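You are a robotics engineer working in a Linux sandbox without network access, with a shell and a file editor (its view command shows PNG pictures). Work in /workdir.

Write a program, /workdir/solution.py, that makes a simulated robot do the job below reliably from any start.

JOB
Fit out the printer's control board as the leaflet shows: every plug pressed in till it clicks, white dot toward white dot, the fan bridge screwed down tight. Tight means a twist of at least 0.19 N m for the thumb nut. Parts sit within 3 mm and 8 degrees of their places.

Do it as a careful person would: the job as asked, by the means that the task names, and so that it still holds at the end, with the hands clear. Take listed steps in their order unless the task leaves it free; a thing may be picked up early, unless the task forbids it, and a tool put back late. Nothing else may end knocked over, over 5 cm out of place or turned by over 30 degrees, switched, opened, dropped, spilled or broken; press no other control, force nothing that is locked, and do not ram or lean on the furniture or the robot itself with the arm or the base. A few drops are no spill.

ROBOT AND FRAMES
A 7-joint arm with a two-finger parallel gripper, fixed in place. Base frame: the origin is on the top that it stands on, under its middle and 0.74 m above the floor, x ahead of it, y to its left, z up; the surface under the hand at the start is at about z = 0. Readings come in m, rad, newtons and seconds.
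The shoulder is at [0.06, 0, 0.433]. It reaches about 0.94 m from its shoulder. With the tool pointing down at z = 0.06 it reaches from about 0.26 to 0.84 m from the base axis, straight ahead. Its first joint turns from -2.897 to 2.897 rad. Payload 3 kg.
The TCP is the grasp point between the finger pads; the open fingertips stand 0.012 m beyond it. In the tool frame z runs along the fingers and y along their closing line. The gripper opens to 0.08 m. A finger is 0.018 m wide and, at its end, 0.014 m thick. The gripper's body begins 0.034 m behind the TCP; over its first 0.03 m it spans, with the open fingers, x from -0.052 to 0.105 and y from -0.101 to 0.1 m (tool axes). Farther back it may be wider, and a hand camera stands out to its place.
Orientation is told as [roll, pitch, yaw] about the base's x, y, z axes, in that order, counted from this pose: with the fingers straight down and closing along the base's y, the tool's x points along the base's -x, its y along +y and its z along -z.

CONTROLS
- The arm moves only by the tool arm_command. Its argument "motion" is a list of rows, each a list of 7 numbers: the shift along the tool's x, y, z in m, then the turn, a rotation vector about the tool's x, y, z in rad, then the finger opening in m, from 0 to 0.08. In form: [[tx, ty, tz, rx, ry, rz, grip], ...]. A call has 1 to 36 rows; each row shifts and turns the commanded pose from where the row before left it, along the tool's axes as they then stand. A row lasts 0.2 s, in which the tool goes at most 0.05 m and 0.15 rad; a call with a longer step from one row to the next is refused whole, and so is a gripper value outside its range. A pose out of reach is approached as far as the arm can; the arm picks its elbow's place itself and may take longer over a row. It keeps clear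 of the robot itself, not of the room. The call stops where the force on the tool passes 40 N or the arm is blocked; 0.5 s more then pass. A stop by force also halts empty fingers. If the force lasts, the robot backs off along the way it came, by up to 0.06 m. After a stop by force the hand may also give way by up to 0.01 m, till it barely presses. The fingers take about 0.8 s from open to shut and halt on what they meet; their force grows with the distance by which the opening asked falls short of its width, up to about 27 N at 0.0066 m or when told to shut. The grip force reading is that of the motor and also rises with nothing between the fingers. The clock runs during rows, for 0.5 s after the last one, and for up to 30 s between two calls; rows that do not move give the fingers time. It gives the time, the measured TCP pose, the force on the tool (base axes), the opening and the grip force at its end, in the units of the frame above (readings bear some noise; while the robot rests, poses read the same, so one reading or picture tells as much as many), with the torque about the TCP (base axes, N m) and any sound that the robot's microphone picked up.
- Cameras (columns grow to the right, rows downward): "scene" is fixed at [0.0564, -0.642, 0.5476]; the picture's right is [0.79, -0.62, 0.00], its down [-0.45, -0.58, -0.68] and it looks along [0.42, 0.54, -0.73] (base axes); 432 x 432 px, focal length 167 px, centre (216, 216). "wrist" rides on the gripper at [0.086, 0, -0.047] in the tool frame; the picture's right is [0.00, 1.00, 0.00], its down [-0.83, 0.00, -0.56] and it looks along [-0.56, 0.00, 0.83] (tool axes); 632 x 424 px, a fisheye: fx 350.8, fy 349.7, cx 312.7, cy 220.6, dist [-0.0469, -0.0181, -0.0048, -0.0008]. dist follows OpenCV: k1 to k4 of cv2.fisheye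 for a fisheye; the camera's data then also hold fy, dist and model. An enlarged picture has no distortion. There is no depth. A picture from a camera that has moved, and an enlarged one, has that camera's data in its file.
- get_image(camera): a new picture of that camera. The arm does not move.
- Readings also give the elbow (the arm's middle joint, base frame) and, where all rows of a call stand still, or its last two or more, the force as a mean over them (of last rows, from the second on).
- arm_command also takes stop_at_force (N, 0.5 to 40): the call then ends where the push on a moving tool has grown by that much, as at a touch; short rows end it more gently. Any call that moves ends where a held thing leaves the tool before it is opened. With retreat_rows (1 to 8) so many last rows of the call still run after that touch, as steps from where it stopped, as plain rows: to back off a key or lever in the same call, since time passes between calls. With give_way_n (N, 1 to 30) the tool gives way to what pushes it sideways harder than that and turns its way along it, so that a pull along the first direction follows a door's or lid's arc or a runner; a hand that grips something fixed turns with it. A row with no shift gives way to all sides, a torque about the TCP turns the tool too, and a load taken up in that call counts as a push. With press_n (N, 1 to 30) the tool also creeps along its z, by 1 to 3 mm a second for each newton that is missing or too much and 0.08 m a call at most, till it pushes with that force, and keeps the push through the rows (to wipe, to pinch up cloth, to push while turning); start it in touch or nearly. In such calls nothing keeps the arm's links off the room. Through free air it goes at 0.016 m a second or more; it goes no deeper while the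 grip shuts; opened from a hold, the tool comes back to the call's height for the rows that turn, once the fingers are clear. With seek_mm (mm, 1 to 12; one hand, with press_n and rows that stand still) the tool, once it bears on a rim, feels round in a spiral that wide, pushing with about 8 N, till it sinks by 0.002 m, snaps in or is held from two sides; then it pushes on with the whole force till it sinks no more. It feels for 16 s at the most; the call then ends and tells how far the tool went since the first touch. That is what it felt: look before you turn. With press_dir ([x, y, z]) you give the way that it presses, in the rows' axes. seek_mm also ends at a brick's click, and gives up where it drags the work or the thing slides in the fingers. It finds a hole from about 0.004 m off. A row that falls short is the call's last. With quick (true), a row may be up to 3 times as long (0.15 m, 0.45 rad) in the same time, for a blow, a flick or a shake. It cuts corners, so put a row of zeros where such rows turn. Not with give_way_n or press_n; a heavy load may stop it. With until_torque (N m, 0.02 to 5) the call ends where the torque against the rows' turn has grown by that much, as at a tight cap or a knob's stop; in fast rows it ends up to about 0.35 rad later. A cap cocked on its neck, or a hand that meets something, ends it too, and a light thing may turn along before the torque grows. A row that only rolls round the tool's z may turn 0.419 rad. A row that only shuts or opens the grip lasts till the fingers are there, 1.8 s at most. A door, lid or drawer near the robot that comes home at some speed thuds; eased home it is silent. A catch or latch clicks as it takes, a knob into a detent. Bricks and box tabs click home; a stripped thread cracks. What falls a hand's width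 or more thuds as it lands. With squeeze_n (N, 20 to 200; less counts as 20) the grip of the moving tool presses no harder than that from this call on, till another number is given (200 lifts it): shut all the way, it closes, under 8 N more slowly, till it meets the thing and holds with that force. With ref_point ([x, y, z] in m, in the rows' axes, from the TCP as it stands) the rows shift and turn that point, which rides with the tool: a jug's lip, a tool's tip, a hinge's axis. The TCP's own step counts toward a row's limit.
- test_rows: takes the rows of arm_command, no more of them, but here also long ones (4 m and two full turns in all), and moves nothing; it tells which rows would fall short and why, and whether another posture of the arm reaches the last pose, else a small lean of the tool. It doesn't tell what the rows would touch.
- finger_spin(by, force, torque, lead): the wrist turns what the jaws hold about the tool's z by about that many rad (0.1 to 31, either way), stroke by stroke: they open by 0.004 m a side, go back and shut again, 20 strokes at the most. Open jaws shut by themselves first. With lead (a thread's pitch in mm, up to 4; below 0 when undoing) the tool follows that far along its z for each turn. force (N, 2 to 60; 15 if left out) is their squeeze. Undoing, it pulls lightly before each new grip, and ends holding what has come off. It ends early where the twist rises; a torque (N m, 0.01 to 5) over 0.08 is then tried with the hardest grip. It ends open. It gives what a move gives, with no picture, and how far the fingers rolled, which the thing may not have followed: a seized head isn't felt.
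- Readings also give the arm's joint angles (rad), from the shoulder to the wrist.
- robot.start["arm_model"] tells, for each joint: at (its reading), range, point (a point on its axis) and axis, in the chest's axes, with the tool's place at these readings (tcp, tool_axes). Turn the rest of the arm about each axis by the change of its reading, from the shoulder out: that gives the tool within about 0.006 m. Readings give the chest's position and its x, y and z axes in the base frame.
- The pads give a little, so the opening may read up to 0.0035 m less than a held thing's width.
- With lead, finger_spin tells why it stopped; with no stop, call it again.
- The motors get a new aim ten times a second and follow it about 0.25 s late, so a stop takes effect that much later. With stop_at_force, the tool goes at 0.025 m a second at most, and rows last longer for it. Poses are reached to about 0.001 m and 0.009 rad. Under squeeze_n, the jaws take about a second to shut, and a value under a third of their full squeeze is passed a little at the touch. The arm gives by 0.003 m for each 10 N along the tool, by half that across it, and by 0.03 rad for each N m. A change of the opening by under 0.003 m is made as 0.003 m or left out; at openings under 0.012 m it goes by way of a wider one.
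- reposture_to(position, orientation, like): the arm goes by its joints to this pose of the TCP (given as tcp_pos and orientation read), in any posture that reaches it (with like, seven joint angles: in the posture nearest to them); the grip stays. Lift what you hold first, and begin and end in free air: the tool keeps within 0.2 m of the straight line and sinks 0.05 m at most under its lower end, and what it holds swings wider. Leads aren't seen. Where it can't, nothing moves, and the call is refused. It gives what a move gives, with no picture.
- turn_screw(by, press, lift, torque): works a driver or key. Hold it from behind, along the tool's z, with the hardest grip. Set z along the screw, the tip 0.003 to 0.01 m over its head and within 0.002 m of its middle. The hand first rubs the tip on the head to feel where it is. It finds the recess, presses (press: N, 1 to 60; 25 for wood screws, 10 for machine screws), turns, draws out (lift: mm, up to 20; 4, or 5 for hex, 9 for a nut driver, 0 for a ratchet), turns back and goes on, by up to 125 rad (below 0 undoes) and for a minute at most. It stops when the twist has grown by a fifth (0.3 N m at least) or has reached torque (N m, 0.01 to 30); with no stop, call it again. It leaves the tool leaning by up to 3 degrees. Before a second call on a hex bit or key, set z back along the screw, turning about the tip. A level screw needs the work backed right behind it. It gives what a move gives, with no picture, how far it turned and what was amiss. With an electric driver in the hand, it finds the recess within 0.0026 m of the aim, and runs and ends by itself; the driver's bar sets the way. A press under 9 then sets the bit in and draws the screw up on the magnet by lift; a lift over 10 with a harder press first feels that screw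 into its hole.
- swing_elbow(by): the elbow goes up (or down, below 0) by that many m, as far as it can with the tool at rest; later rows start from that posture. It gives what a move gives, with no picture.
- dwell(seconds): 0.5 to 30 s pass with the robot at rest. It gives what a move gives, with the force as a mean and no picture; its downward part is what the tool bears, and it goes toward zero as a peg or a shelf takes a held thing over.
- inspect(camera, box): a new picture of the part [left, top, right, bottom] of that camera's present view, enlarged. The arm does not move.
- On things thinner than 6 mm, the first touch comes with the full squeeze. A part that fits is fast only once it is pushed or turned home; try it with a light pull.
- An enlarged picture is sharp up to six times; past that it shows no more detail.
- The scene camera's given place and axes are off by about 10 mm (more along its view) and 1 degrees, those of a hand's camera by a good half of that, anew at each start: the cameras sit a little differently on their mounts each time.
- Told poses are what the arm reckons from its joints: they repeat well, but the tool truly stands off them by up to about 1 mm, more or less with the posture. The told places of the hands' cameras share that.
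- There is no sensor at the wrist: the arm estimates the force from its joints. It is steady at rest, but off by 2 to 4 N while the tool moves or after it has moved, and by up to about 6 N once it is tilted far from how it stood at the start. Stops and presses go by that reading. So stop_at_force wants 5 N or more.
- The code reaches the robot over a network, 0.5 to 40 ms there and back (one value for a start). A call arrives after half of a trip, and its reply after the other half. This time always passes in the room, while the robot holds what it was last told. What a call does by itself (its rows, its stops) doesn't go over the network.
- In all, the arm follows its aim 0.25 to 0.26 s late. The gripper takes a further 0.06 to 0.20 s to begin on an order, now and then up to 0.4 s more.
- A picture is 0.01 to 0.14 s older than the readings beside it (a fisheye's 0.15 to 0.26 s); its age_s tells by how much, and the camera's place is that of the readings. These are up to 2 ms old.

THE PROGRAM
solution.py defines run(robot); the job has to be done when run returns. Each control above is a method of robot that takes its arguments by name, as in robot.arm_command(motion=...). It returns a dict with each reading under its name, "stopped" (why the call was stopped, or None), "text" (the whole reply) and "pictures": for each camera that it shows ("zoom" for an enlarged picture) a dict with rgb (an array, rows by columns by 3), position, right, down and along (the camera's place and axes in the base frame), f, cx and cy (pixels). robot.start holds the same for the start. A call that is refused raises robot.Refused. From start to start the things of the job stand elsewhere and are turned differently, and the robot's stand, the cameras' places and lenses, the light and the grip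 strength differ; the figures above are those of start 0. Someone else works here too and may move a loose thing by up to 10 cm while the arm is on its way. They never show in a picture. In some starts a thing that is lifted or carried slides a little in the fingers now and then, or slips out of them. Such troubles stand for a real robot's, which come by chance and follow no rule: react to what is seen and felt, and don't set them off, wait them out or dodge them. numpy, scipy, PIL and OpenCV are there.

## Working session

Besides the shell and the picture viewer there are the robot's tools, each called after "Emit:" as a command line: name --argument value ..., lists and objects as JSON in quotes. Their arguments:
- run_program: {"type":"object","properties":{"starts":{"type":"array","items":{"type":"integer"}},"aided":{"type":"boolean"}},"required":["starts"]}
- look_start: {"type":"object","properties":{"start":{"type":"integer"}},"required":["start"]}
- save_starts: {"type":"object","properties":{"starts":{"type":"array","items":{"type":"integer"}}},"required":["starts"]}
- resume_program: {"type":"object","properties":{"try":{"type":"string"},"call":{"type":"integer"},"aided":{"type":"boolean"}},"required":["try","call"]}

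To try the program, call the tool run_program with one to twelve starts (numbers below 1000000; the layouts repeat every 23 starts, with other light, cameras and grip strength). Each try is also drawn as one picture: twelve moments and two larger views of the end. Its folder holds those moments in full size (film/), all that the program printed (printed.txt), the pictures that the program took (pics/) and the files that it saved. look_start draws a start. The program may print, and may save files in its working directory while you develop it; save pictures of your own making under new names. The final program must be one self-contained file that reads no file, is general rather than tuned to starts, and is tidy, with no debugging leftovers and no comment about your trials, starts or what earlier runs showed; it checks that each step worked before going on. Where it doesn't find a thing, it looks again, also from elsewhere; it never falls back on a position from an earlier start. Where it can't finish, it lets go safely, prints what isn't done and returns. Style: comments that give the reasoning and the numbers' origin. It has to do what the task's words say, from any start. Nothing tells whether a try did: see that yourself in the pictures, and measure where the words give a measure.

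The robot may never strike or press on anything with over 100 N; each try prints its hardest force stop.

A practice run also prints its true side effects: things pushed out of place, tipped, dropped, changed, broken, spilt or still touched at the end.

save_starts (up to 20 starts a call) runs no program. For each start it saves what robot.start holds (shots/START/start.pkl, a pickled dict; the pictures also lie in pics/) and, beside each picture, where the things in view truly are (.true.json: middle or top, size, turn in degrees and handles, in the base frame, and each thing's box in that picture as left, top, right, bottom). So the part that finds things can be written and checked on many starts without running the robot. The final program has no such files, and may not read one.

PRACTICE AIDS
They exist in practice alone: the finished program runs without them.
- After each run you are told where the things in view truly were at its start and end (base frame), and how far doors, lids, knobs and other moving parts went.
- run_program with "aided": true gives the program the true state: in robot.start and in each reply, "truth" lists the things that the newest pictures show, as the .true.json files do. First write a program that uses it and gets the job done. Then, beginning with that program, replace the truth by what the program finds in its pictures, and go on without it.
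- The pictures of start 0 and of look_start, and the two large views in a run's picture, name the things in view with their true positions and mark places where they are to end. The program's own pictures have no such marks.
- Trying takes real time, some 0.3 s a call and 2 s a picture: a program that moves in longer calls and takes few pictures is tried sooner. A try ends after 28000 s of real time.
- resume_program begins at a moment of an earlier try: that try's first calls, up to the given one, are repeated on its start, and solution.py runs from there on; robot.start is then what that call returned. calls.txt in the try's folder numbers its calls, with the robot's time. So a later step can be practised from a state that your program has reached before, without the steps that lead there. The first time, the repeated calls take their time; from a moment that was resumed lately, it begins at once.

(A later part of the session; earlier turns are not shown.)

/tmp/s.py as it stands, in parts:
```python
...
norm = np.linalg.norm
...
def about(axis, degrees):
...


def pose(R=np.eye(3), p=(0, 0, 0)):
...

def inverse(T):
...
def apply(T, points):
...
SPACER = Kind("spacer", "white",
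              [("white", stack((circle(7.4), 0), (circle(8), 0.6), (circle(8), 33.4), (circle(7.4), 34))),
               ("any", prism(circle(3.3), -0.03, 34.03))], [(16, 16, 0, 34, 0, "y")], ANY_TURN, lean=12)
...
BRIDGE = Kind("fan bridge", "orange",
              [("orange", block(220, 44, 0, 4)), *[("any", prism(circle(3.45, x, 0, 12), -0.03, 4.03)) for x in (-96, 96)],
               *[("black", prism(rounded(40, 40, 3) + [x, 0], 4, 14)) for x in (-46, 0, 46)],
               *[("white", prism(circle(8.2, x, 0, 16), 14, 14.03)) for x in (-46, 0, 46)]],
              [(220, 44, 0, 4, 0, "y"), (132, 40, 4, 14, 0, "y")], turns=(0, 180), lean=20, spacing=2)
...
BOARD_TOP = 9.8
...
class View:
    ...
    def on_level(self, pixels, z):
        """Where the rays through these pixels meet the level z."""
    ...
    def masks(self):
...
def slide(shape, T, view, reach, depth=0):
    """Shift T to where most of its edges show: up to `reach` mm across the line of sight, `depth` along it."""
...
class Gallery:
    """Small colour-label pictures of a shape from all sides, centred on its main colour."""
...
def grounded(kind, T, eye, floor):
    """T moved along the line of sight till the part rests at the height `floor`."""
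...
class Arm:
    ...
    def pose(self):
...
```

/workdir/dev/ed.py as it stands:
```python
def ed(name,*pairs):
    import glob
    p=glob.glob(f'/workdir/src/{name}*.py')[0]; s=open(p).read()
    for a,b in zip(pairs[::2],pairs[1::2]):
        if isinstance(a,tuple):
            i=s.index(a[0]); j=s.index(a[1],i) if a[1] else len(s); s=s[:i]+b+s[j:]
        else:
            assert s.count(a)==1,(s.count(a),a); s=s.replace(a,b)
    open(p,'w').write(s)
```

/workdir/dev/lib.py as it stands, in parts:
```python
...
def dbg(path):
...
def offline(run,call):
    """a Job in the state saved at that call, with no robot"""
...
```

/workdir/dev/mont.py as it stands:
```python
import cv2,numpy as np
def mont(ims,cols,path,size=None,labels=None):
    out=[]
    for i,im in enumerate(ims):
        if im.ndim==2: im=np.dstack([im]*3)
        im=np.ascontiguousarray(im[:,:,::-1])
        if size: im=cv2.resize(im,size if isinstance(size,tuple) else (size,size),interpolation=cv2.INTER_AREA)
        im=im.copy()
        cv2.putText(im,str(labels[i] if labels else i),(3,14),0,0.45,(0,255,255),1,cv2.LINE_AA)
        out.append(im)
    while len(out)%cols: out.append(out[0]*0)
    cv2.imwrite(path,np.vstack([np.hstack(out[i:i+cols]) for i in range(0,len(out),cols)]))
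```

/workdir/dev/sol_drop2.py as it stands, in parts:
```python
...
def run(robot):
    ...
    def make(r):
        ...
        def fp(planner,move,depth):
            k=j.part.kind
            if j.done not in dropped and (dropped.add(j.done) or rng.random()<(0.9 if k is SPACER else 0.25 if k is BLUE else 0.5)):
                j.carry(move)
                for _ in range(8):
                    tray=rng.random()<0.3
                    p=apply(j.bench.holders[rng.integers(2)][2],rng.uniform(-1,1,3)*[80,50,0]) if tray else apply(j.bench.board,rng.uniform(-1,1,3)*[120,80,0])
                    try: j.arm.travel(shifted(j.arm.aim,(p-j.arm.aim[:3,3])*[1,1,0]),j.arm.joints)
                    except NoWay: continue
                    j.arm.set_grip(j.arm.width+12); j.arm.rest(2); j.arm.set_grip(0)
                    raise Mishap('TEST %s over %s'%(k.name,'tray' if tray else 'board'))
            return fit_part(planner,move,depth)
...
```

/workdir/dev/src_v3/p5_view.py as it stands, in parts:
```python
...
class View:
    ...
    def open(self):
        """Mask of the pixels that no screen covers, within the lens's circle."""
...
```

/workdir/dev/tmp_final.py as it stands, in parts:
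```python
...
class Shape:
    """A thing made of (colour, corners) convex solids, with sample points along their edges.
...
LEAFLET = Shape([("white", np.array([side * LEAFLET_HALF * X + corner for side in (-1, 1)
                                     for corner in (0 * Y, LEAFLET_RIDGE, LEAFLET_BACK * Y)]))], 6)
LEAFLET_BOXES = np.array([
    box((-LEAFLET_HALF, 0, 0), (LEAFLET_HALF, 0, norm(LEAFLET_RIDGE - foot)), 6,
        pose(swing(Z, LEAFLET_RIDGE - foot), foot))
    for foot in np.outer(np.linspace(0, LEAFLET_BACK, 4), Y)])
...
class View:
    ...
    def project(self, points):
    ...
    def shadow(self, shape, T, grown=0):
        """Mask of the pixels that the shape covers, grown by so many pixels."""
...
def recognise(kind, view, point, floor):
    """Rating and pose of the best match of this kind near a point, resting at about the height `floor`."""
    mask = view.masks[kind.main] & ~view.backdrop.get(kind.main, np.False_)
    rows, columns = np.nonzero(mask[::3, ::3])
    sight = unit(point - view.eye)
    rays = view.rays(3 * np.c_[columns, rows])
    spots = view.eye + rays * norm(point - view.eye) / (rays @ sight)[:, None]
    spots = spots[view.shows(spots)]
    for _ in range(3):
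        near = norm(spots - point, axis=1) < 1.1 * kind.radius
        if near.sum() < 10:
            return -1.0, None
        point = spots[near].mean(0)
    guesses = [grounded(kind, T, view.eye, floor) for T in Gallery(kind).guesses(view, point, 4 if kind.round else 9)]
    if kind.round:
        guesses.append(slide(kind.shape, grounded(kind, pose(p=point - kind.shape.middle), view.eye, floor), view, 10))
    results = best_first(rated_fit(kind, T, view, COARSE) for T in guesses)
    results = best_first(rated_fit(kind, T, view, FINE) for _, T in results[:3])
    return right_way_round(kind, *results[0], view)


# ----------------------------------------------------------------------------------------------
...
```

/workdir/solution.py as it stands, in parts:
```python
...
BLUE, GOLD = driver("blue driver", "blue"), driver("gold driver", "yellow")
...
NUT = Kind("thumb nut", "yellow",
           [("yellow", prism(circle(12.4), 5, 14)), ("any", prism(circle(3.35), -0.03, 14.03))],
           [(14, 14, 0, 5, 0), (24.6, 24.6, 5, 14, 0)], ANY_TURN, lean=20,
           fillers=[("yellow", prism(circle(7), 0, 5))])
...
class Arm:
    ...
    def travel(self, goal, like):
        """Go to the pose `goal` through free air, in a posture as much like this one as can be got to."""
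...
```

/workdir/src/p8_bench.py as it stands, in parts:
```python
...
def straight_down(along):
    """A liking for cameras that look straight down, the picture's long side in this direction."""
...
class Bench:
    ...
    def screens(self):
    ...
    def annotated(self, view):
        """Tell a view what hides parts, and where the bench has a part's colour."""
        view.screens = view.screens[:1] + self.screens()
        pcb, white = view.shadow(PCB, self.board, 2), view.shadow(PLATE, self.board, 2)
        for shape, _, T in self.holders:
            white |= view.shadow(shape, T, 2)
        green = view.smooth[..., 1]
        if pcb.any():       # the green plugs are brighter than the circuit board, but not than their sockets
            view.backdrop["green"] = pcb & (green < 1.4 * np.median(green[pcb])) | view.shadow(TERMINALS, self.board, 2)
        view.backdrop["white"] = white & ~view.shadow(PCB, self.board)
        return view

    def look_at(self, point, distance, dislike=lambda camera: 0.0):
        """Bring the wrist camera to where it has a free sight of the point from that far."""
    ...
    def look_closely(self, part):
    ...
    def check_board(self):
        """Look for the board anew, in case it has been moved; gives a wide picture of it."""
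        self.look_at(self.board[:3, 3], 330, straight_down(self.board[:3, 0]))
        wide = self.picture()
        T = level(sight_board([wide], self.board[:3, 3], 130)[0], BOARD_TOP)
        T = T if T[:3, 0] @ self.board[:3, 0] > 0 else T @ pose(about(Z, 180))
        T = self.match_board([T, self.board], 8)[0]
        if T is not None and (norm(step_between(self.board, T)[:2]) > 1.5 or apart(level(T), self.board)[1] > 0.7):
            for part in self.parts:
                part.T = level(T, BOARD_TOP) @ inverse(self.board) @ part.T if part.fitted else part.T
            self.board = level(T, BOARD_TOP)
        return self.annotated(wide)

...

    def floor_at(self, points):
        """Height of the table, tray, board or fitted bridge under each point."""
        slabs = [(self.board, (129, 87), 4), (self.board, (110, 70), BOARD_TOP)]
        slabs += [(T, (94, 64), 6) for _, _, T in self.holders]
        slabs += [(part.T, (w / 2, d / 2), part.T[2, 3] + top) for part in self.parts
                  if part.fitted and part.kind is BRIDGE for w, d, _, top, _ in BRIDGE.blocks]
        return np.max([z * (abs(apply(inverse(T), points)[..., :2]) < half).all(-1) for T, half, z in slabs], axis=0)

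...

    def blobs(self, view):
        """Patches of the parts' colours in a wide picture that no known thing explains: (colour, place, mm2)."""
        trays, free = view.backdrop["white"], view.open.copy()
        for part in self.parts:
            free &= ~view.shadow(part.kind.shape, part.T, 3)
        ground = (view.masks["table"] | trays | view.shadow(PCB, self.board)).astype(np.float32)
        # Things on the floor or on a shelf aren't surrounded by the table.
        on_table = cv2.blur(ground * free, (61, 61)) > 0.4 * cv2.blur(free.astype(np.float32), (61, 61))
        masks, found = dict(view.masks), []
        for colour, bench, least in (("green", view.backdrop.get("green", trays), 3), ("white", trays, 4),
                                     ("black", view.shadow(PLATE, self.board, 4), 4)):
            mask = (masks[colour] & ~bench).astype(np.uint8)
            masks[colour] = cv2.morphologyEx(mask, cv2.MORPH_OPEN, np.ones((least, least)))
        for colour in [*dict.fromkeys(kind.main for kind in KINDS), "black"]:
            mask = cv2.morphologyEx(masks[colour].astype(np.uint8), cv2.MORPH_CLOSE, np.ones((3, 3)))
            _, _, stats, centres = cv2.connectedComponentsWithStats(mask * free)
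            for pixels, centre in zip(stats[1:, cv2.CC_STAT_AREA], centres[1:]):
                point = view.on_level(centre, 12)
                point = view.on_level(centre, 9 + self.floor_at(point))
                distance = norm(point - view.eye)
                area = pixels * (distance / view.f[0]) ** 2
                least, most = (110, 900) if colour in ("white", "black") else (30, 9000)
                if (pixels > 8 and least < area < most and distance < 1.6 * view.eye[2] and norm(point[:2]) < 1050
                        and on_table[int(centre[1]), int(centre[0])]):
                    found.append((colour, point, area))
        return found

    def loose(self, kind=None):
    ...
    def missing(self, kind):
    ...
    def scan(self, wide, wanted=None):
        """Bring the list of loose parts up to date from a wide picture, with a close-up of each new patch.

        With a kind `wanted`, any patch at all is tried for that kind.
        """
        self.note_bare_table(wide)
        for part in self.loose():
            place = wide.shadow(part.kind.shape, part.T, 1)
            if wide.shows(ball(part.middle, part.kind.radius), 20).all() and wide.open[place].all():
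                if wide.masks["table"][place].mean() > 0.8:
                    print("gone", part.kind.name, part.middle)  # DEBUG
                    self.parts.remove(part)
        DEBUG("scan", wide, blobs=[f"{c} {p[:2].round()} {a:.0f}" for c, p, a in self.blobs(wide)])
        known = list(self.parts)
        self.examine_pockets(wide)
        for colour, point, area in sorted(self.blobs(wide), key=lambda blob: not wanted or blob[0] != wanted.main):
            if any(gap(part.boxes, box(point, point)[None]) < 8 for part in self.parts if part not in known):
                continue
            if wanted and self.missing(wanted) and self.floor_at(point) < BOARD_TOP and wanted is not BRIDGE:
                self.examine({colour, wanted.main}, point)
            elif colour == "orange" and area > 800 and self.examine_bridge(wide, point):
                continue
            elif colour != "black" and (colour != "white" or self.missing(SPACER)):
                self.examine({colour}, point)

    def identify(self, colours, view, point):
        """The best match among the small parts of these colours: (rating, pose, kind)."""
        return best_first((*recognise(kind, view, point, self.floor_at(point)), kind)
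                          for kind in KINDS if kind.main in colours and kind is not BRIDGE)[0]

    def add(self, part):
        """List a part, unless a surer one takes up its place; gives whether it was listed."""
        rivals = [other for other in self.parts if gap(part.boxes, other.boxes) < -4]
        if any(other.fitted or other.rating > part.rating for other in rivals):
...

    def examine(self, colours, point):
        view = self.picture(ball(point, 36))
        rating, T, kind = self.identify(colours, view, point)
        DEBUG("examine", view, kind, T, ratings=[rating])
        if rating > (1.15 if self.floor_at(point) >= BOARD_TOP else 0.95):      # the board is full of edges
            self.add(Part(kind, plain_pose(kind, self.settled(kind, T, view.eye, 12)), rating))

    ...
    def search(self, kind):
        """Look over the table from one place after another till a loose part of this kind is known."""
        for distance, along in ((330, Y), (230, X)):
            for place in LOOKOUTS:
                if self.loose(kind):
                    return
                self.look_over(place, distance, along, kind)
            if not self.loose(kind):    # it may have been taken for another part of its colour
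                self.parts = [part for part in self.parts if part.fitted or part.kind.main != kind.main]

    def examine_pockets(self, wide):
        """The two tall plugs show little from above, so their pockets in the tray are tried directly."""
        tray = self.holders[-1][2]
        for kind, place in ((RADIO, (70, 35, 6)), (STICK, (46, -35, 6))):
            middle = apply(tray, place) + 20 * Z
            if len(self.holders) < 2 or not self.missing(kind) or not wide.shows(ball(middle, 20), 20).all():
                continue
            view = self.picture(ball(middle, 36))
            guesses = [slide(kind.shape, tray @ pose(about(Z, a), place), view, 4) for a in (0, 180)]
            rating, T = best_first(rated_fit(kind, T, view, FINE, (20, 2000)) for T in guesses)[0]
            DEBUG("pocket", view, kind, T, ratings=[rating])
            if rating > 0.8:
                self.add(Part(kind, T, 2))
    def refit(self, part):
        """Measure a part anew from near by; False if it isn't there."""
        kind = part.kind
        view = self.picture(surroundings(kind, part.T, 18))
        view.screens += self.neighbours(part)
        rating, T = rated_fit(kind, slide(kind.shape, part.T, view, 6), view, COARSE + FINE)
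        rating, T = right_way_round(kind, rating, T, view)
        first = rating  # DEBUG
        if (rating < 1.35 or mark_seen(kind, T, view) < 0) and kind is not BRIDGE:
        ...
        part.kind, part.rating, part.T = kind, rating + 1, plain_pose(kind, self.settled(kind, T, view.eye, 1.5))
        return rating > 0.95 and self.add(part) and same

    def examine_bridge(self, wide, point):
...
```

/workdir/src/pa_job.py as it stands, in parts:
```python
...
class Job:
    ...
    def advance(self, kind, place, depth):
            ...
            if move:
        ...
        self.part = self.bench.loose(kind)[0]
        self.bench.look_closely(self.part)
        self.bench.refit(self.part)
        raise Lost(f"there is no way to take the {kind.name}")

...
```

View /workdir/pics/a.jpg

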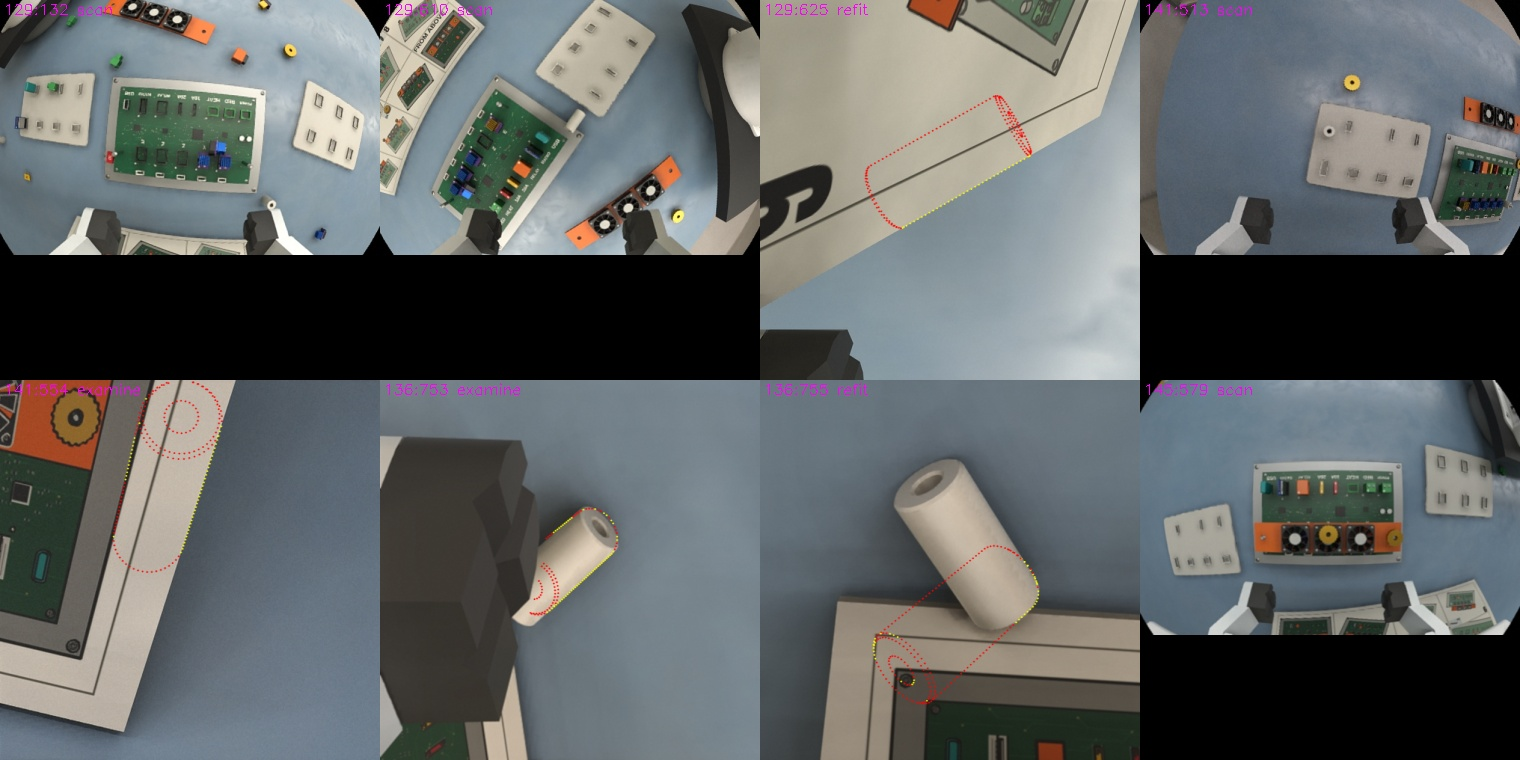

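```bash
cd /workdir
grep -n "floor_at" src/p9_plan.py src/pa_job.py | cut -c1-150; sed -n '/^def slide/,/^$/p;/def shadow/,/^$/p' src/p5_view.py; python - <<'EOF'
import re,glob,numpy as np
E=[];R=[]
for f in glob.glob('runs/03[3-9]*/log.txt')+glob.glob('runs/04*/log.txt'):
    for l in open(f):
        m=re.search(r'examine spacer \[(.*?)\] up \[(.*?)\] ratings=\[(.*?)\]',l)
        if m and float(m[3])>.9: E.append(float(m[3]))
        m=re.search(r'refit spacer \[(.*?)\] up \[(.*?)\] ratings=\[(.*?)\]',l)
        if m: R.append(float(m[3].split()[-1]))
print(len(E),sorted(E)[:25]); print(len(R),sorted(R)[:15])
EOF
W=200 dev/ln.sh 052_start129 131 200 | grep -E "examine (blue|wire)" | cut -c1-130
```

```text
src/p9_plan.py:140:            free = (tips[..., 2] - self.bench.floor_at(tips)).min(1) > max(CLEAR - self.slack, 0)
src/pa_job.py:35:            if part is not wanted[0] and bench.floor_at(part.middle) >= BOARD_TOP:
src/pa_job.py:456:        if bench.floor_at(where) >= BOARD_TOP:
    def shadow(self, shape, T, grown=0):
        """Mask of the pixels that the shape covers, grown by so many pixels."""
        mask = np.zeros(self.size[::-1], np.uint8)
        for span in shape.spans:
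            corners = apply(T, shape.corners[span])
            # Points between the corners too, as the fisheye bends straight edges.
            between = [corners + share * (corners[:, None] - corners) for share in (0.15, 0.3, 0.5)]
            points = np.reshape(between, (-1, 3)) if len(corners) <= 8 else corners
            points = points[(points - self.eye) @ self.T[:3, 2] > 5]
            if len(points) > 2:
                polygon = cv2.convexHull(self.project(points).round().astype(np.int32))
                cv2.fillConvexPoly(mask, polygon, 1)
                cv2.polylines(mask, [polygon], True, 1, 1 + 2 * grown)
        return mask > 0

def slide(shape, T, view, reach, depth=0):
    """Shift T to where most of its edges show: up to `reach` mm across the line of sight, `depth` along it."""
    index = shown_edges(shape, T, view)
    if len(index) < 12:
        return T
    index = index[::1 + len(index) // 200]
    points = apply(T, shape.points[index])
    nx, ny = unit(np.cross(points - view.eye, shape.tangents[index] @ T[:3, :3].T) @ view.T[:3, :2]).T
    sight = swing(Z, points.mean(0) - view.eye)
    pixels = view.project(points)
    rates = view.project(points + sight.T[:, None]) - pixels
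    steps = np.linspace(-reach, reach, 31)
    shifts = np.array(list(itertools.product(steps, steps, np.unique(np.linspace(-depth, depth, 7)))))
    grid = (pixels + np.tensordot(shifts, rates, 1)).astype(np.float32)
    pitch = norm(rates[0], axis=1).mean() * reach / 15
    strength = view.tensor[..., :1] + view.tensor[..., 2:]
    field = cv2.GaussianBlur(view.tensor / (strength + 25), (0, 0), max(0.5, 0.6 * pitch))
    xx, xy, yy = cv2.split(cv2.remap(field, grid, None, cv2.INTER_LINEAR))
    across = xx @ (nx * nx) + 2 * xy @ (nx * ny) + yy @ (ny * ny)
    return shifted(T, sight @ shifts[(2 * across - (xx + yy).sum(1)).argmax()])

66 [1.3, 1.31, 1.42, 1.45, 1.46, 1.47, 1.47, 1.48, 1.49, 1.49, 1.49, 1.5, 1.52, 1.53, 1.53, 1.53, 1.54, 1.54, 1.55, 1.56, 1.58, 1.58, 1.58, 1.59, 1.59]
110 [1.35, 1.49, 1.57, 1.58, 1.59, 1.6, 1.61, 1.62, 1.64, 1.64, 1.64, 1.64, 1.64, 1.65, 1.65]
[133 c235] examine wireless module [546 92 28] up [0.2 -0.74 0.65] ratings=[0.45]
[168 c301] examine wireless module [544 89 29] up [0.37 -0.67 0.65] ratings=[0.43]
[170 c304] examine blue driver [563 92 20] up [0.05 -0.99 0.13] ratings=[0.62]
[173 c309] examine blue driver [546 85 19] up [0.89 -0.44 -0.06] ratings=[0.54]
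[178 c318] examine blue driver ratings=[-1.]
[181 c322] examine wireless module [549 83 28] up [0.56 -0.39 0.73] ratings=[0.6]
[183 c325] examine blue driver [556 90 23] up [-0.98 -0.01 0.18] ratings=[0.41]
[187 c331] examine blue driver ratings=[-1.]
[190 c335] examine blue driver [545 88 21] up [0.26 0.87 0.43] ratings=[0.49]
[194 c341] examine blue driver ratings=[-1.]
[198 c348] examine blue driver [548 89 25] up [-0.62 0.73 0.29] ratings=[0.68]
```

```bash
cd /workdir/dev && cat > t_tray.py <<'EOF'
from lib import *
ims=[]
for run,call,ns in (('052_start141',969,(513,534,553)),('052_start129',1103,(610,))):
    j=offline(run,call); b=j.bench
    for n in ns:
        v=b.annotated(dbg(f'/workdir/runs/{run}/dbg/{n:03d}.pkl')['view'])
        p=np.array([733,248,23.]) if '141' in run else np.array([353,18,11.])
        u=v.project(p[None])[0].round().astype(int)
        g=v.smooth[...,1]; 
        shade=(g<0.85*cv2.medianBlur(g.astype(np.uint8),41))&v.backdrop['white']
        pk=np.zeros_like(shade)
        for sh,bx,T in b.holders:
            for sp in sh.spans[:-1]: pk|=v.shadow(Shape([('white',sh.corners[sp])],50),T,2)
        im=v.rgb.copy(); im2=im.copy(); im2[pk]//=2; im2[shade&~pk]=(255,0,0)
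        pad=lambda a: np.pad(a,((90,90),(90,90),(0,0)))[u[1]:u[1]+180,u[0]:u[0]+180]
        if 0<u[0]<632 and 0<u[1]<424: ims.append(cv2.resize(np.vstack([pad(im),pad(im2)]),None,fx=2,fy=2,interpolation=cv2.INTER_CUBIC))
cv2.imwrite('/workdir/pics/a.jpg',np.hstack(ims)[:,:,::-1])
EOF
python t_tray.py
```

```text
(no output)
```

View /workdir/pics/a.jpg

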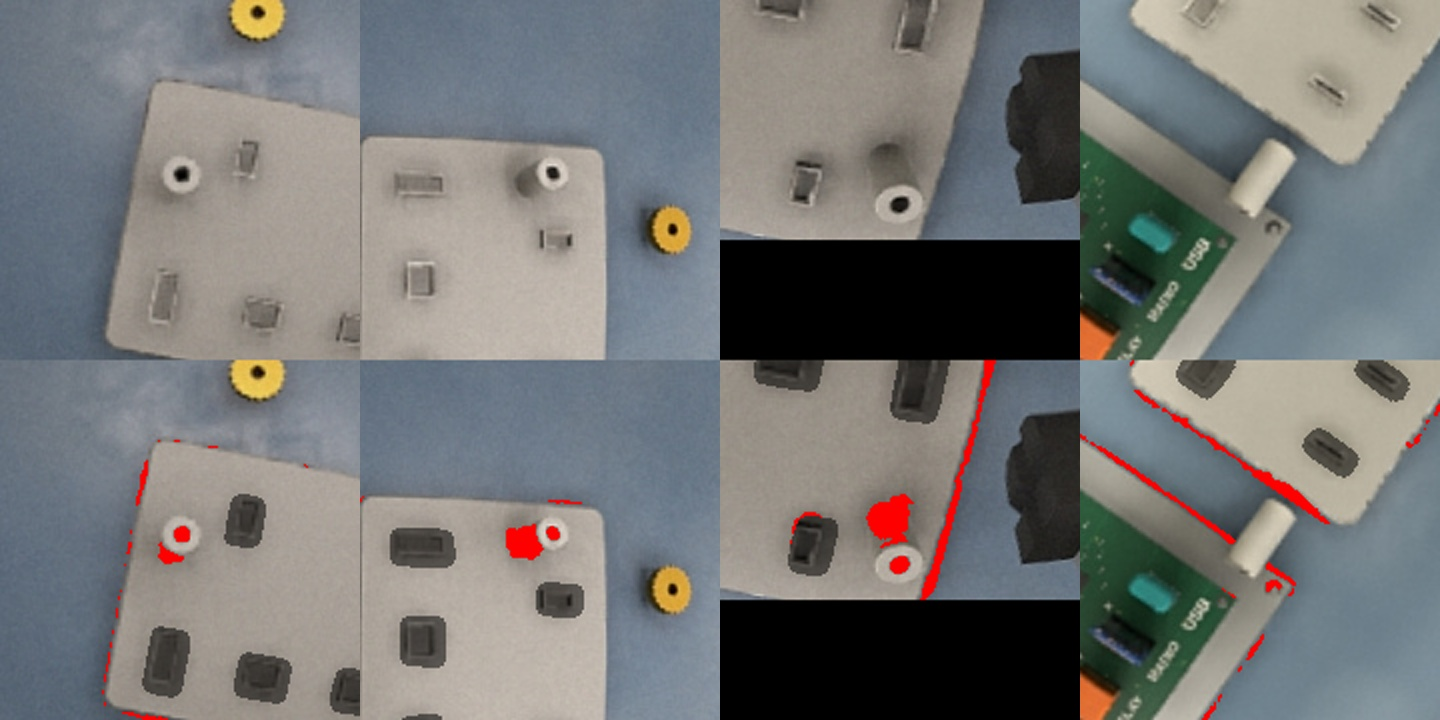

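```bash
cd /workdir/dev && ! grep -q "def on_board" ../src/p8_bench.py && python - <<'EOF'
from ed import ed
ed('p6','''    mask = view.masks[kind.main] & ~view.backdrop.get(kind.main, np.False_)
''','''    def by_edges(R, reach):
        return slide(kind.shape, grounded(kind, pose(R, point - R @ kind.shape.middle), view.eye, floor), view, reach)

    # Among other white things, only its edges tell a spacer.
    rests = [np.eye(3)] + [about(Z, a) @ about(X, 90) for a in range(0, 180, 15)]
    guesses = [by_edges(R, 20) for R in rests if kind is SPACER]
    mask = view.masks[kind.main] & ~view.backdrop.get(kind.main, np.False_)
''','''            return -1.0, None
        point = spots[near].mean(0)
    guesses = [grounded(kind, T, view.eye, floor) for T in Gallery(kind).guesses(view, point, 4 if kind.round else 9)]
    if kind.round:
        guesses.append(slide(kind.shape, grounded(kind, pose(p=point - kind.shape.middle), view.eye, floor), view, 10))
''','''            break
        point = spots[near].mean(0)
    else:
        likely = Gallery(kind).guesses(view, point, 4 if kind.round else 9)
        guesses += [grounded(kind, T, view.eye, floor) for T in likely]
        guesses += [by_edges(np.eye(3), 10)] if kind.round else []
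    if not guesses:
        return -1.0, None
''')
ed('p8','''    def floor_at(self, points):
        """Height of the table, tray, board or fitted bridge under each point."""
''','''    def on_board(self, point):
        return (abs(apply(inverse(self.board), point)[:2]) < (110, 70)).all()

    def floor_at(self, points, but=None):
        """Height of the table, tray, board or bridge under each point."""
''','''        slabs += [(part.T, (w / 2, d / 2), part.T[2, 3] + top) for part in self.parts
                  if part.fitted and part.kind is BRIDGE for w, d, _, top, _ in BRIDGE.blocks]
''','''        for part in self.parts:
            if part.kind is BRIDGE and part is not but and part.T[2, 2] > 0.99:     # less 3 mm of doubt at its edges
                slabs += [(part.T, (w / 2 - 3, d / 2 - 3), part.T[2, 3] + top) for w, d, _, top, _ in BRIDGE.blocks]
''','''    def blobs(self, view):
''','''    def blobs(self, view, wanted):
''','''        trays, free = view.backdrop["white"], view.open.copy()
        for part in self.parts:
            free &= ~view.shadow(part.kind.shape, part.T, 3)
''','''        trays, free, bridge = view.backdrop["white"], view.open.copy(), False
        for part in self.parts:
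            shadow = view.shadow(part.kind.shape, part.T, 3)
            free &= ~shadow
            bridge = shadow & view.open if part.kind is BRIDGE else bridge
''','''            _, _, stats, centres = cv2.connectedComponentsWithStats(mask * free)
''','''            lost = wanted is not None and colour == wanted.main != BRIDGE.main      # it may lie on the bridge
            _, _, stats, centres = cv2.connectedComponentsWithStats(mask * (free | bridge & lost))
''','''for c, p, a in self.blobs(wide)])''','''for c, p, a in self.blobs(wide, wanted)])''',
'''        for colour, point, area in sorted(self.blobs(wide), key=lambda blob: not wanted or blob[0] != wanted.main):
''','''        blobs = sorted(self.blobs(wide, wanted), key=lambda blob: not wanted or blob[0] != wanted.main)
        for colour, point, area in blobs:
''','''            if wanted and self.missing(wanted) and self.floor_at(point) < BOARD_TOP and wanted is not BRIDGE:
''','''            if wanted and self.missing(wanted) and not self.on_board(point) and wanted is not BRIDGE:
''','''        """The best match among the small parts of these colours: (rating, pose, kind)."""
''','''        """The best match among the small parts of these colours: (rating, pose, kind)."""
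        for part in self.parts:
            if part.fitted and norm(part.middle - point) < 60:      # its colour is none of the sought part's
                shape, colour = part.kind.shape, part.kind.main
                view.backdrop[colour] = view.backdrop.get(colour, False) | view.shadow(shape, part.T, 2)
                view.screens.append((shape, part.T))
''','''    def examine(self, colours, point):
''','''    def least_rating(self, kind, point):
        """A strip of the leaflet's margin is much like a spacer; on a tray, a spacer's colour tells nothing."""
        return 0.95 if kind is not SPACER else 1.05 if self.floor_at(point) else 1.27

    def examine(self, colours, point):
''','''        if rating > (1.15 if self.floor_at(point) >= BOARD_TOP else 0.95):      # the board is full of edges
''','''        if rating > (1.15 if self.on_board(point) else self.least_rating(kind, point)):     # it is full of edges
''','''                self.parts = [part for part in self.parts if part.fitted or part.kind.main != kind.main]
''','''                self.parts = [part for part in self.parts if part.fitted or part.kind.main != kind.main]
            if kind is SPACER:
                self.search_trays(along)

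    def search_trays(self, along):
        """A spacer on a white tray makes no patch, so the trays are gone over spot by spot."""
        for _, _, tray in self.holders:
            if self.loose(SPACER):
                return
            with contextlib.suppress(Mishap):
                self.look_at(tray[:3, 3], 260, straight_down(tray[:3, :3] @ along))
                for x, y in itertools.product(range(-76, 77, 38), range(-54, 55, 36)):
                    self.examine({SPACER.main}, apply(tray, (x, y, 16)))
''','''        return rating > 0.95 and self.add(part) and same
''','''        return rating > self.least_rating(kind, part.middle) and self.add(part) and same
''')
ed('p9','self.bench.floor_at(tips))','self.bench.floor_at(tips, self.part))')
ed('pa','bench.floor_at(part.middle) >= BOARD_TOP','bench.on_board(part.middle)','bench.floor_at(where) >= BOARD_TOP','bench.on_board(where)',
'''        self.bench.look_closely(self.part)
        self.bench.refit(self.part)
''','''        with contextlib.suppress(NoWay):
            self.bench.look_closely(self.part)
        self.bench.refit(self.part)
''')
EOF
cd /workdir; python dev/build.py final /tmp/s.py && python dev/lint.py /tmp/s.py; cd dev; cat > t_re.py <<'EOF'
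"""t_re.py RUN n,n,n colour : re-run identify on saved close-ups"""
from lib import *
run=sys.argv[1]; states=sorted(int(os.path.basename(f)[:-4]) for f in glob.glob(f'/workdir/runs/{run}/state/*'))
for n in sys.argv[2].split(','):
    D=dbg(f'/workdir/runs/{run}/dbg/{int(n):03d}.pkl'); j=offline(run,max([s for s in states if s<=D['call']] or states[:1])); b=j.bench; v=b.annotated(D['view'])
    p=v.on_level(v.size/2,12); p=v.on_level(v.size/2,9+b.floor_at(p)); t=time.time()
    r,T,k=b.identify({sys.argv[3]},v,p); print(n,p.round(),np.round(D['kw']['ratings'],2),'->',round(r,2),k.name,None if T is None else (apply(T,k.shape.middle).round().tolist(),T[2,:3].round(2).tolist()),round(time.time()-t,1))
EOF
python t_re.py 052_start129 133,168,181,611,630 blue; python t_re.py 052_start129 27,35,213,234,625,631,636,640 white; python t_re.py 052_start141 543,550,554,555 white; python t_re.py 052_start136 753,755,789,822 white
```

```text
2508 lines
unused {'run'}
score undefined {'tests', 'views', 'frame'}
by_edges undefined {'kind', 'floor', 'view', 'point'}
look_at unused {'camera'}
133 [545. 104.  19.] [0.45] -> 1.57 blue driver ([542.0, 96.0, 25.0], [0.89, 0.45, 0.07]) 1.4
168 [546. 103.  19.] [0.43] -> 1.34 blue driver ([542.0, 96.0, 25.0], [0.89, 0.45, 0.07]) 0.5
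181 [543. 108.  19.] [0.6] -> 1.48 blue driver ([541.0, 95.0, 25.0], [0.89, 0.44, 0.07]) 0.5
611 [557. 113.  19.] [0.66] -> 1.39 blue driver ([540.0, 96.0, 25.0], [0.88, 0.48, 0.08]) 0.6
630 [518. 104.  19.] [0.57] -> 1.41 blue driver ([539.0, 95.0, 20.0], [0.88, 0.46, 0.1]) 0.7
27 [675.  95.   9.] [1.65] -> 1.65 spacer ([671.0, 106.0, 16.0], [0.0, -0.0, 1.0]) 0.6
35 [ 221. -289.    9.] [1.67] -> 1.67 spacer ([225.0, -272.0, 18.0], [-0.0, -0.01, 1.0]) 0.3
213 [894.  -3.   9.] [1.03] -> 1.09 spacer ([892.0, -14.0, 13.0], [0.09, 0.99, -0.06]) 0.3
234 [812.  98.   9.] [0.95] -> 0.94 spacer ([810.0, 94.0, 17.0], [-0.44, 0.42, -0.79]) 0.3
625 [825. 103.   9.] [0.97 1.01] -> 0.99 spacer ([828.0, 95.0, 12.0], [-0.27, 0.94, -0.23]) 0.3
631 [837.  53.   9.] [0.67] -> 0.77 spacer ([820.0, 46.0, 6.0], [-0.0, 1.0, -0.03]) 0.3
636 [831.  59.   9.] [0.93] -> 0.94 spacer ([826.0, 59.0, 12.0], [0.48, 0.86, 0.18]) 0.3
640 [846.  49.   9.] [0.85] -> 0.87 spacer ([839.0, 45.0, 13.0], [-0.86, -0.44, -0.25]) 0.4
543 [398. 260.  19.] [0.9] -> 0.95 spacer ([409.0, 261.0, 38.0], [-0.15, 0.98, 0.12]) 0.8
550 [118.  39.   9.] [0.9] -> 1.07 spacer ([111.0, 20.0, 16.0], [0.31, 0.95, 0.02]) 0.4
554 [707. 506.   9.] [1.18] -> 1.21 spacer ([697.0, 516.0, 22.0], [0.03, -0.06, 1.0]) 0.3
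555 [699. 518.   9.] [0.35 1.  ] -> 1.02 spacer ([701.0, 522.0, 9.0], [-0.76, 0.65, -0.02]) 0.3
753 [ 413. -602.    9.] [1.35] -> 1.7 spacer ([416.0, -604.0, 9.0], [0.07, 1.0, -0.0]) 0.6
755 [ 420. -607.    9.] [0.46 0.53] -> 1.25 spacer ([414.0, -603.0, 8.0], [0.0, 1.0, 0.0]) 0.4
789 [ 420. -605.    9.] [0.5  0.65] -> 1.24 spacer ([415.0, -603.0, 8.0], [0.03, 1.0, 0.0]) 0.4
822 [ 419. -605.    9.] [0.7  0.84] -> 1.26 spacer ([415.0, -602.0, 8.0], [-0.03, 1.0, -0.0]) 0.4
```

```bash
cd /workdir/dev && grep -n -A8 "def open" ../src/p5_view.py; python - <<'EOF'
from ed import ed
ed('p8','''        for shape, _, T in self.holders:
            white |= view.shadow(shape, T, 2)
''','''        for shape, _, T in [*self.holders, (LEAFLET, LEAFLET_BOXES, self.leaflet)]:
            white |= view.shadow(shape, T, 2)
''')
EOF
(python t_re.py 052_start129 213,234,625,631,636,640 white; python t_re.py 052_start141 554,555 white; python t_re.py 052_start136 753,755,789,822 white) | cut -c1-60
```

```text
78:    def open(self):
79-        """Mask of the pixels that no screen covers, within the lens's circle."""
80-        mask = np.ones(self.size[::-1], bool)
81-        if self.dist is not None:
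82-            rows, columns = np.indices(mask.shape)
83-            mask = np.hypot(columns - self.centre[0], rows - self.centre[1]) < 0.95 * self.f[0]
84-        for shape, T in self.screens:
85-            mask &= ~self.shadow(shape, T, 3)
86-        return mask
213 [894.  -3.   9.] [1.03] -> 1.0 spacer ([892.0, -14.0, 13
234 [812.  98.   9.] [0.95] -> 0.9 spacer ([807.0, 95.0, 1.0
625 [825. 103.   9.] [0.97 1.01] -> 0.98 spacer ([829.0, 96.
631 [837.  53.   9.] [0.67] -> 0.78 spacer ([820.0, 46.0, 6.
636 [831.  59.   9.] [0.93] -> 0.88 spacer ([836.0, 47.0, 10
640 [846.  49.   9.] [0.85] -> 0.76 spacer ([860.0, 23.0, 12
554 [707. 506.   9.] [1.18] -> 1.21 spacer ([697.0, 517.0, 2
555 [699. 518.   9.] [0.35 1.  ] -> 1.01 spacer ([700.0, 523
753 [ 413. -602.    9.] [1.35] -> 1.71 spacer ([416.0, -604.
755 [ 420. -607.    9.] [0.46 0.53] -> 1.66 spacer ([414.0, 
789 [ 420. -605.    9.] [0.5  0.65] -> 1.64 spacer ([415.0, 
822 [ 419. -605.    9.] [0.7  0.84] -> 1.62 spacer ([415.0, 
```

```bash
cd /workdir && python - <<'EOF'
s=open('dev/sol_drop2.py').read()
s=s.replace("tray=rng.random()<0.3","tray=rng.random()<(0.6 if k is SPACER else 0.2); br=not tray and k is not BRIDGE and j.bench.loose(BRIDGE) and rng.random()<0.3")
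s=s.replace("                    try: j.arm.travel(","                    if br: p=apply(j.bench.loose(BRIDGE)[0].T,rng.uniform(-1,1,3)*[95,8,0])\n                    if norm(p[:2])<300: continue\n                    try: j.arm.travel(")
s=s.replace("'tray' if tray else 'board'","'tray' if tray else 'bridge' if br else 'board'").replace("(0.9 if k is SPACER else 0.25 if k is BLUE else 0.5)","(1 if k is SPACER else 0.2 if k is BLUE else 0.6 if k is NUT else 0.4)")
open('dev/sol_drop2.py','w').write(s)
EOF
cp dev/sol_drop2.py solution.py
```

```text
(no output)
```

Emit:
run_program --starts '[126,131,137,142]' --aided true

```text
start 126: the program ran to its end; ended at 1813 s after 1383 calls; force stops 1, the hardest at 46 N; side effects: none; picture: runs/053_start126/film.png
truly, at the start (base frame, m): fan bridge middle [0.384, -0.385, 0.007], turned 123.0 degrees; white spacer middle [0.357, -0.189, 0.017], turned -88.0 degrees; white spacer middle [0.515, -0.376, 0.017], turned 102.0 degrees; blue motor driver middle [0.32, -0.103, 0.013], turned -46.0 degrees; blue motor driver middle [0.478, 0.109, 0.008], turned 166.0 degrees; blue motor driver middle [0.345, 0.148, 0.008], turned -154.0 degrees; blue motor driver middle [0.468, 0.017, 0.008], turned 104.0 degrees; gold motor driver middle [0.457, -0.276, 0.008], turned 36.0 degrees; green terminal plug middle [0.567, -0.369, 0.008], turned 131.0 degrees; green terminal plug middle [0.662, -0.224, 0.012], turned -167.0 degrees; green terminal plug middle [0.735, -0.314, 0.008], turned -121.0 degrees; red fuse middle [0.537, -0.503, 0.003], turned -18.0 degrees; yellow fuse middle [0.781, -0.334, 0.003], turned 38.0 degrees; orange relay middle [0.651, -0.158, 0.011], turned 69.0 degrees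; wireless module middle [0.78, -0.45, 0.026], turned -42.0 degrees; teal firmware stick middle [0.714, -0.485, 0.027], turned -42.0 degrees
truly, at the end (base frame, m): fan bridge middle [0.384, -0.385, 0.007], turned 123.0 degrees; white spacer middle [0.381, -0.372, 0.031], turned -28.0 degrees; white spacer middle [0.488, -0.084, 0.028], turned 161.0 degrees; blue motor driver middle [0.532, -0.129, 0.023], turned -45.0 degrees; blue motor driver middle [0.555, -0.152, 0.023], turned -45.0 degrees; blue motor driver middle [0.578, -0.175, 0.023], turned -45.0 degrees; blue motor driver middle [0.51, -0.107, 0.023], turned -45.0 degrees; gold motor driver middle [0.6, -0.197, 0.023], turned -45.0 degrees; green terminal plug middle [0.474, -0.177, 0.022], turned -44.0 degrees; green terminal plug middle [0.437, -0.14, 0.023], turned -45.0 degrees; green terminal plug middle [0.456, -0.158, 0.022], turned -45.0 degrees; red fuse middle [0.494, -0.197, 0.021], turned 135.0 degrees; yellow fuse middle [0.509, -0.212, 0.021], turned -45.0 degrees; orange relay middle [0.529, -0.232, 0.023], turned -45.0 degrees; wireless module middle [0.551, -0.253, 0.031], turned -45.0 degrees; teal firmware stick middle [0.568, -0.271, 0.032], turned -45.0 degrees

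start 131: the program ran to its end; ended at 1838 s after 1324 calls; force stops 0; side effects: none; picture: runs/053_start131/film.png
truly, at the start (base frame, m): fan bridge middle [0.426, 0.192, 0.007], turned -132.0 degrees; white spacer middle [0.52, 0.344, 0.017], turned -34.0 degrees; white spacer middle [0.302, 0.021, 0.017], turned 132.0 degrees; blue motor driver middle [0.431, 0.397, 0.008], turned 128.0 degrees; blue motor driver middle [0.661, 0.282, 0.014], turned 121.0 degrees; blue motor driver middle [0.556, 0.281, 0.012], turned -152.0 degrees; blue motor driver middle [0.617, 0.216, 0.01], turned -144.0 degrees; gold motor driver middle [0.373, 0.269, 0.008], turned 154.0 degrees; green terminal plug middle [0.263, 0.134, 0.008], turned 39.0 degrees; green terminal plug middle [0.4, -0.06, 0.014], turned 79.0 degrees; red fuse middle [0.251, 0.062, 0.003], turned 173.0 degrees; yellow fuse middle [0.332, -0.149, 0.009], turned -62.0 degrees; orange relay middle [0.341, 0.303, 0.009], turned -73.0 degrees; wireless module middle [0.311, -0.199, 0.026], turned -135.0 degrees; teal firmware stick middle [0.279, -0.133, 0.027], turned -135.0 degrees; thumb nut middle [0.725, 0.038, 0.007], turned -124.0 degrees
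truly, at the end (base frame, m): fan bridge middle [0.52, 0.046, 0.052], turned -135.0 degrees; white spacer middle [0.452, -0.022, 0.028], turned -169.0 degrees; blue motor driver middle [0.52, 0.046, 0.023], turned -134.0 degrees; blue motor driver middle [0.565, 0.091, 0.023], turned -135.0 degrees; green terminal plug middle [0.513, 0.146, 0.022], turned -136.0 degrees; green terminal plug middle [0.495, 0.127, 0.022], turned -136.0 degrees; green terminal plug middle [0.532, 0.164, 0.022], turned -135.0 degrees; yellow fuse middle [0.46, 0.092, 0.021], turned -135.0 degrees; orange relay middle [0.44, 0.072, 0.023], turned -135.0 degrees; wireless module middle [0.419, 0.051, 0.031], turned -135.0 degrees; teal firmware stick middle [0.4, 0.032, 0.032], turned 45.0 degrees; thumb nut middle [0.588, 0.114, 0.056], turned -114.0 degrees; thumb nut middle [0.482, 0.11, 0.036], turned -68.0 degrees; leaflet middle [0.605, -0.207, 0.133], turned -143.0 degrees; plug holder middle [0.335, -0.125, 0.006], turned -135.0 degrees; driver holder middle [0.654, 0.326, 0.006], turned -135.0 degrees

start 137: the program ran to its end; ended at 1718 s after 1256 calls; force stops 0; side effects: none; picture: runs/053_start137/film.png
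truly, at the start (base frame, m): fan bridge middle [0.5, 0.068, 0.007], turned 0.0 degrees; white spacer middle [0.299, 0.035, 0.017], turned 30.0 degrees; white spacer middle [0.76, -0.072, 0.017], turned 72.0 degrees; blue motor driver middle [0.42, 0.305, 0.008], turned 78.0 degrees; blue motor driver middle [0.364, -0.05, 0.008], turned -25.0 degrees; blue motor driver middle [0.301, -0.037, 0.008], turned 165.0 degrees; blue motor driver middle [0.311, 0.301, 0.008], turned 17.0 degrees; gold motor driver middle [0.382, 0.116, 0.012], turned -49.0 degrees; green terminal plug middle [0.883, 0.0, 0.008], turned -1.0 degrees; green terminal plug middle [0.778, 0.1, 0.014], turned -136.0 degrees; green terminal plug middle [0.712, 0.252, 0.008], turned -23.0 degrees; red fuse middle [0.6, 0.002, 0.003], turned 86.0 degrees; yellow fuse middle [0.586, 0.105, 0.005], turned -90.0 degrees; orange relay middle [0.538, 0.104, 0.011], turned -97.0 degrees; wireless module middle [0.822, 0.133, 0.026], turned 2.0 degrees; teal firmware stick middle [0.8, 0.062, 0.027], turned 2.0 degrees
truly, at the end (base frame, m): fan bridge middle [0.5, 0.235, 0.052], turned 0.0 degrees; white spacer middle [0.596, 0.235, 0.028], turned -124.0 degrees; blue motor driver middle [0.436, 0.235, 0.023], turned 0.0 degrees; blue motor driver middle [0.5, 0.235, 0.023], turned 1.0 degrees; green terminal plug middle [0.46, 0.16, 0.022], turned 1.0 degrees; green terminal plug middle [0.434, 0.16, 0.022], turned 0.0 degrees; green terminal plug middle [0.408, 0.16, 0.022], turned 0.0 degrees; red fuse middle [0.488, 0.16, 0.021], turned 0.0 degrees; yellow fuse middle [0.51, 0.16, 0.021], turned 0.0 degrees; orange relay middle [0.538, 0.16, 0.023], turned 0.0 degrees; wireless module middle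 [0.57, 0.16, 0.031], turned 0.0 degrees; teal firmware stick middle [0.594, 0.16, 0.032], turned 0.0 degrees; thumb nut middle [0.404, 0.235, 0.056], turned 114.0 degrees; thumb nut middle [0.872, -0.124, 0.013], turned 156.0 degrees; leaflet middle [0.407, 0.471, 0.133], turned 13.0 degrees; driver holder middle [0.24, 0.17, 0.006], turned 0.0 degrees

start 142: the program ran to its end; ended at 1695 s after 1125 calls; force stops 0; side effects: none; picture: runs/053_start142/film.png
truly, at the start (base frame, m): fan bridge middle [0.405, -0.234, 0.007], turned -45.0 degrees; white spacer middle [0.242, -0.07, 0.017], turned 125.0 degrees; white spacer middle [0.626, -0.411, 0.017], turned 58.0 degrees; blue motor driver middle [0.408, 0.109, 0.008], turned -177.0 degrees; blue motor driver middle [0.519, 0.007, 0.008], turned 7.0 degrees; blue motor driver middle [0.281, -0.301, 0.008], turned -85.0 degrees; blue motor driver middle [0.471, 0.074, 0.008], turned 38.0 degrees; gold motor driver middle [0.192, -0.128, 0.008], turned 132.0 degrees; green terminal plug middle [0.348, -0.36, 0.008], turned -157.0 degrees; green terminal plug middle [0.503, -0.566, 0.008], turned 26.0 degrees; green terminal plug middle [0.571, -0.355, 0.008], turned 22.0 degrees; red fuse middle [0.668, -0.463, 0.003], turned -159.0 degrees; yellow fuse middle [0.543, -0.313, 0.003], turned 46.0 degrees; orange relay middle [0.379, 0.066, 0.009], turned -48.0 degrees; wireless module middle [0.781, -0.365, 0.026], turned -44.0 degrees; teal firmware stick middle [0.714, -0.398, 0.027], turned -44.0 degrees
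truly, at the end (base frame, m): fan bridge middle [0.519, -0.116, 0.052], turned -45.0 degrees; blue motor driver middle [0.52, -0.117, 0.023], turned -45.0 degrees; blue motor driver middle [0.474, -0.071, 0.023], turned -45.0 degrees; green terminal plug middle [0.438, -0.141, 0.022], turned -45.0 degrees; green terminal plug middle [0.42, -0.123, 0.022], turned -45.0 degrees; green terminal plug middle [0.402, -0.105, 0.022], turned -45.0 degrees; red fuse middle [0.458, -0.161, 0.021], turned 135.0 degrees; yellow fuse middle [0.474, -0.177, 0.021], turned -46.0 degrees; orange relay middle [0.494, -0.196, 0.023], turned -45.0 degrees; wireless module middle [0.515, -0.218, 0.031], turned -45.0 degrees; teal firmware stick middle [0.534, -0.237, 0.032], turned -45.0 degrees; thumb nut middle [0.452, -0.049, 0.056], turned -88.0 degrees; thumb nut middle [0.588, -0.184, 0.056], turned 119.0 degrees; leaflet middle [0.759, -0.004, 0.133], turned -39.0 degrees; driver holder middle [0.29, 0.021, 0.006], turned -45.0 degrees; plug holder middle [0.706, -0.341, 0.006], turned -44.0 degrees
```

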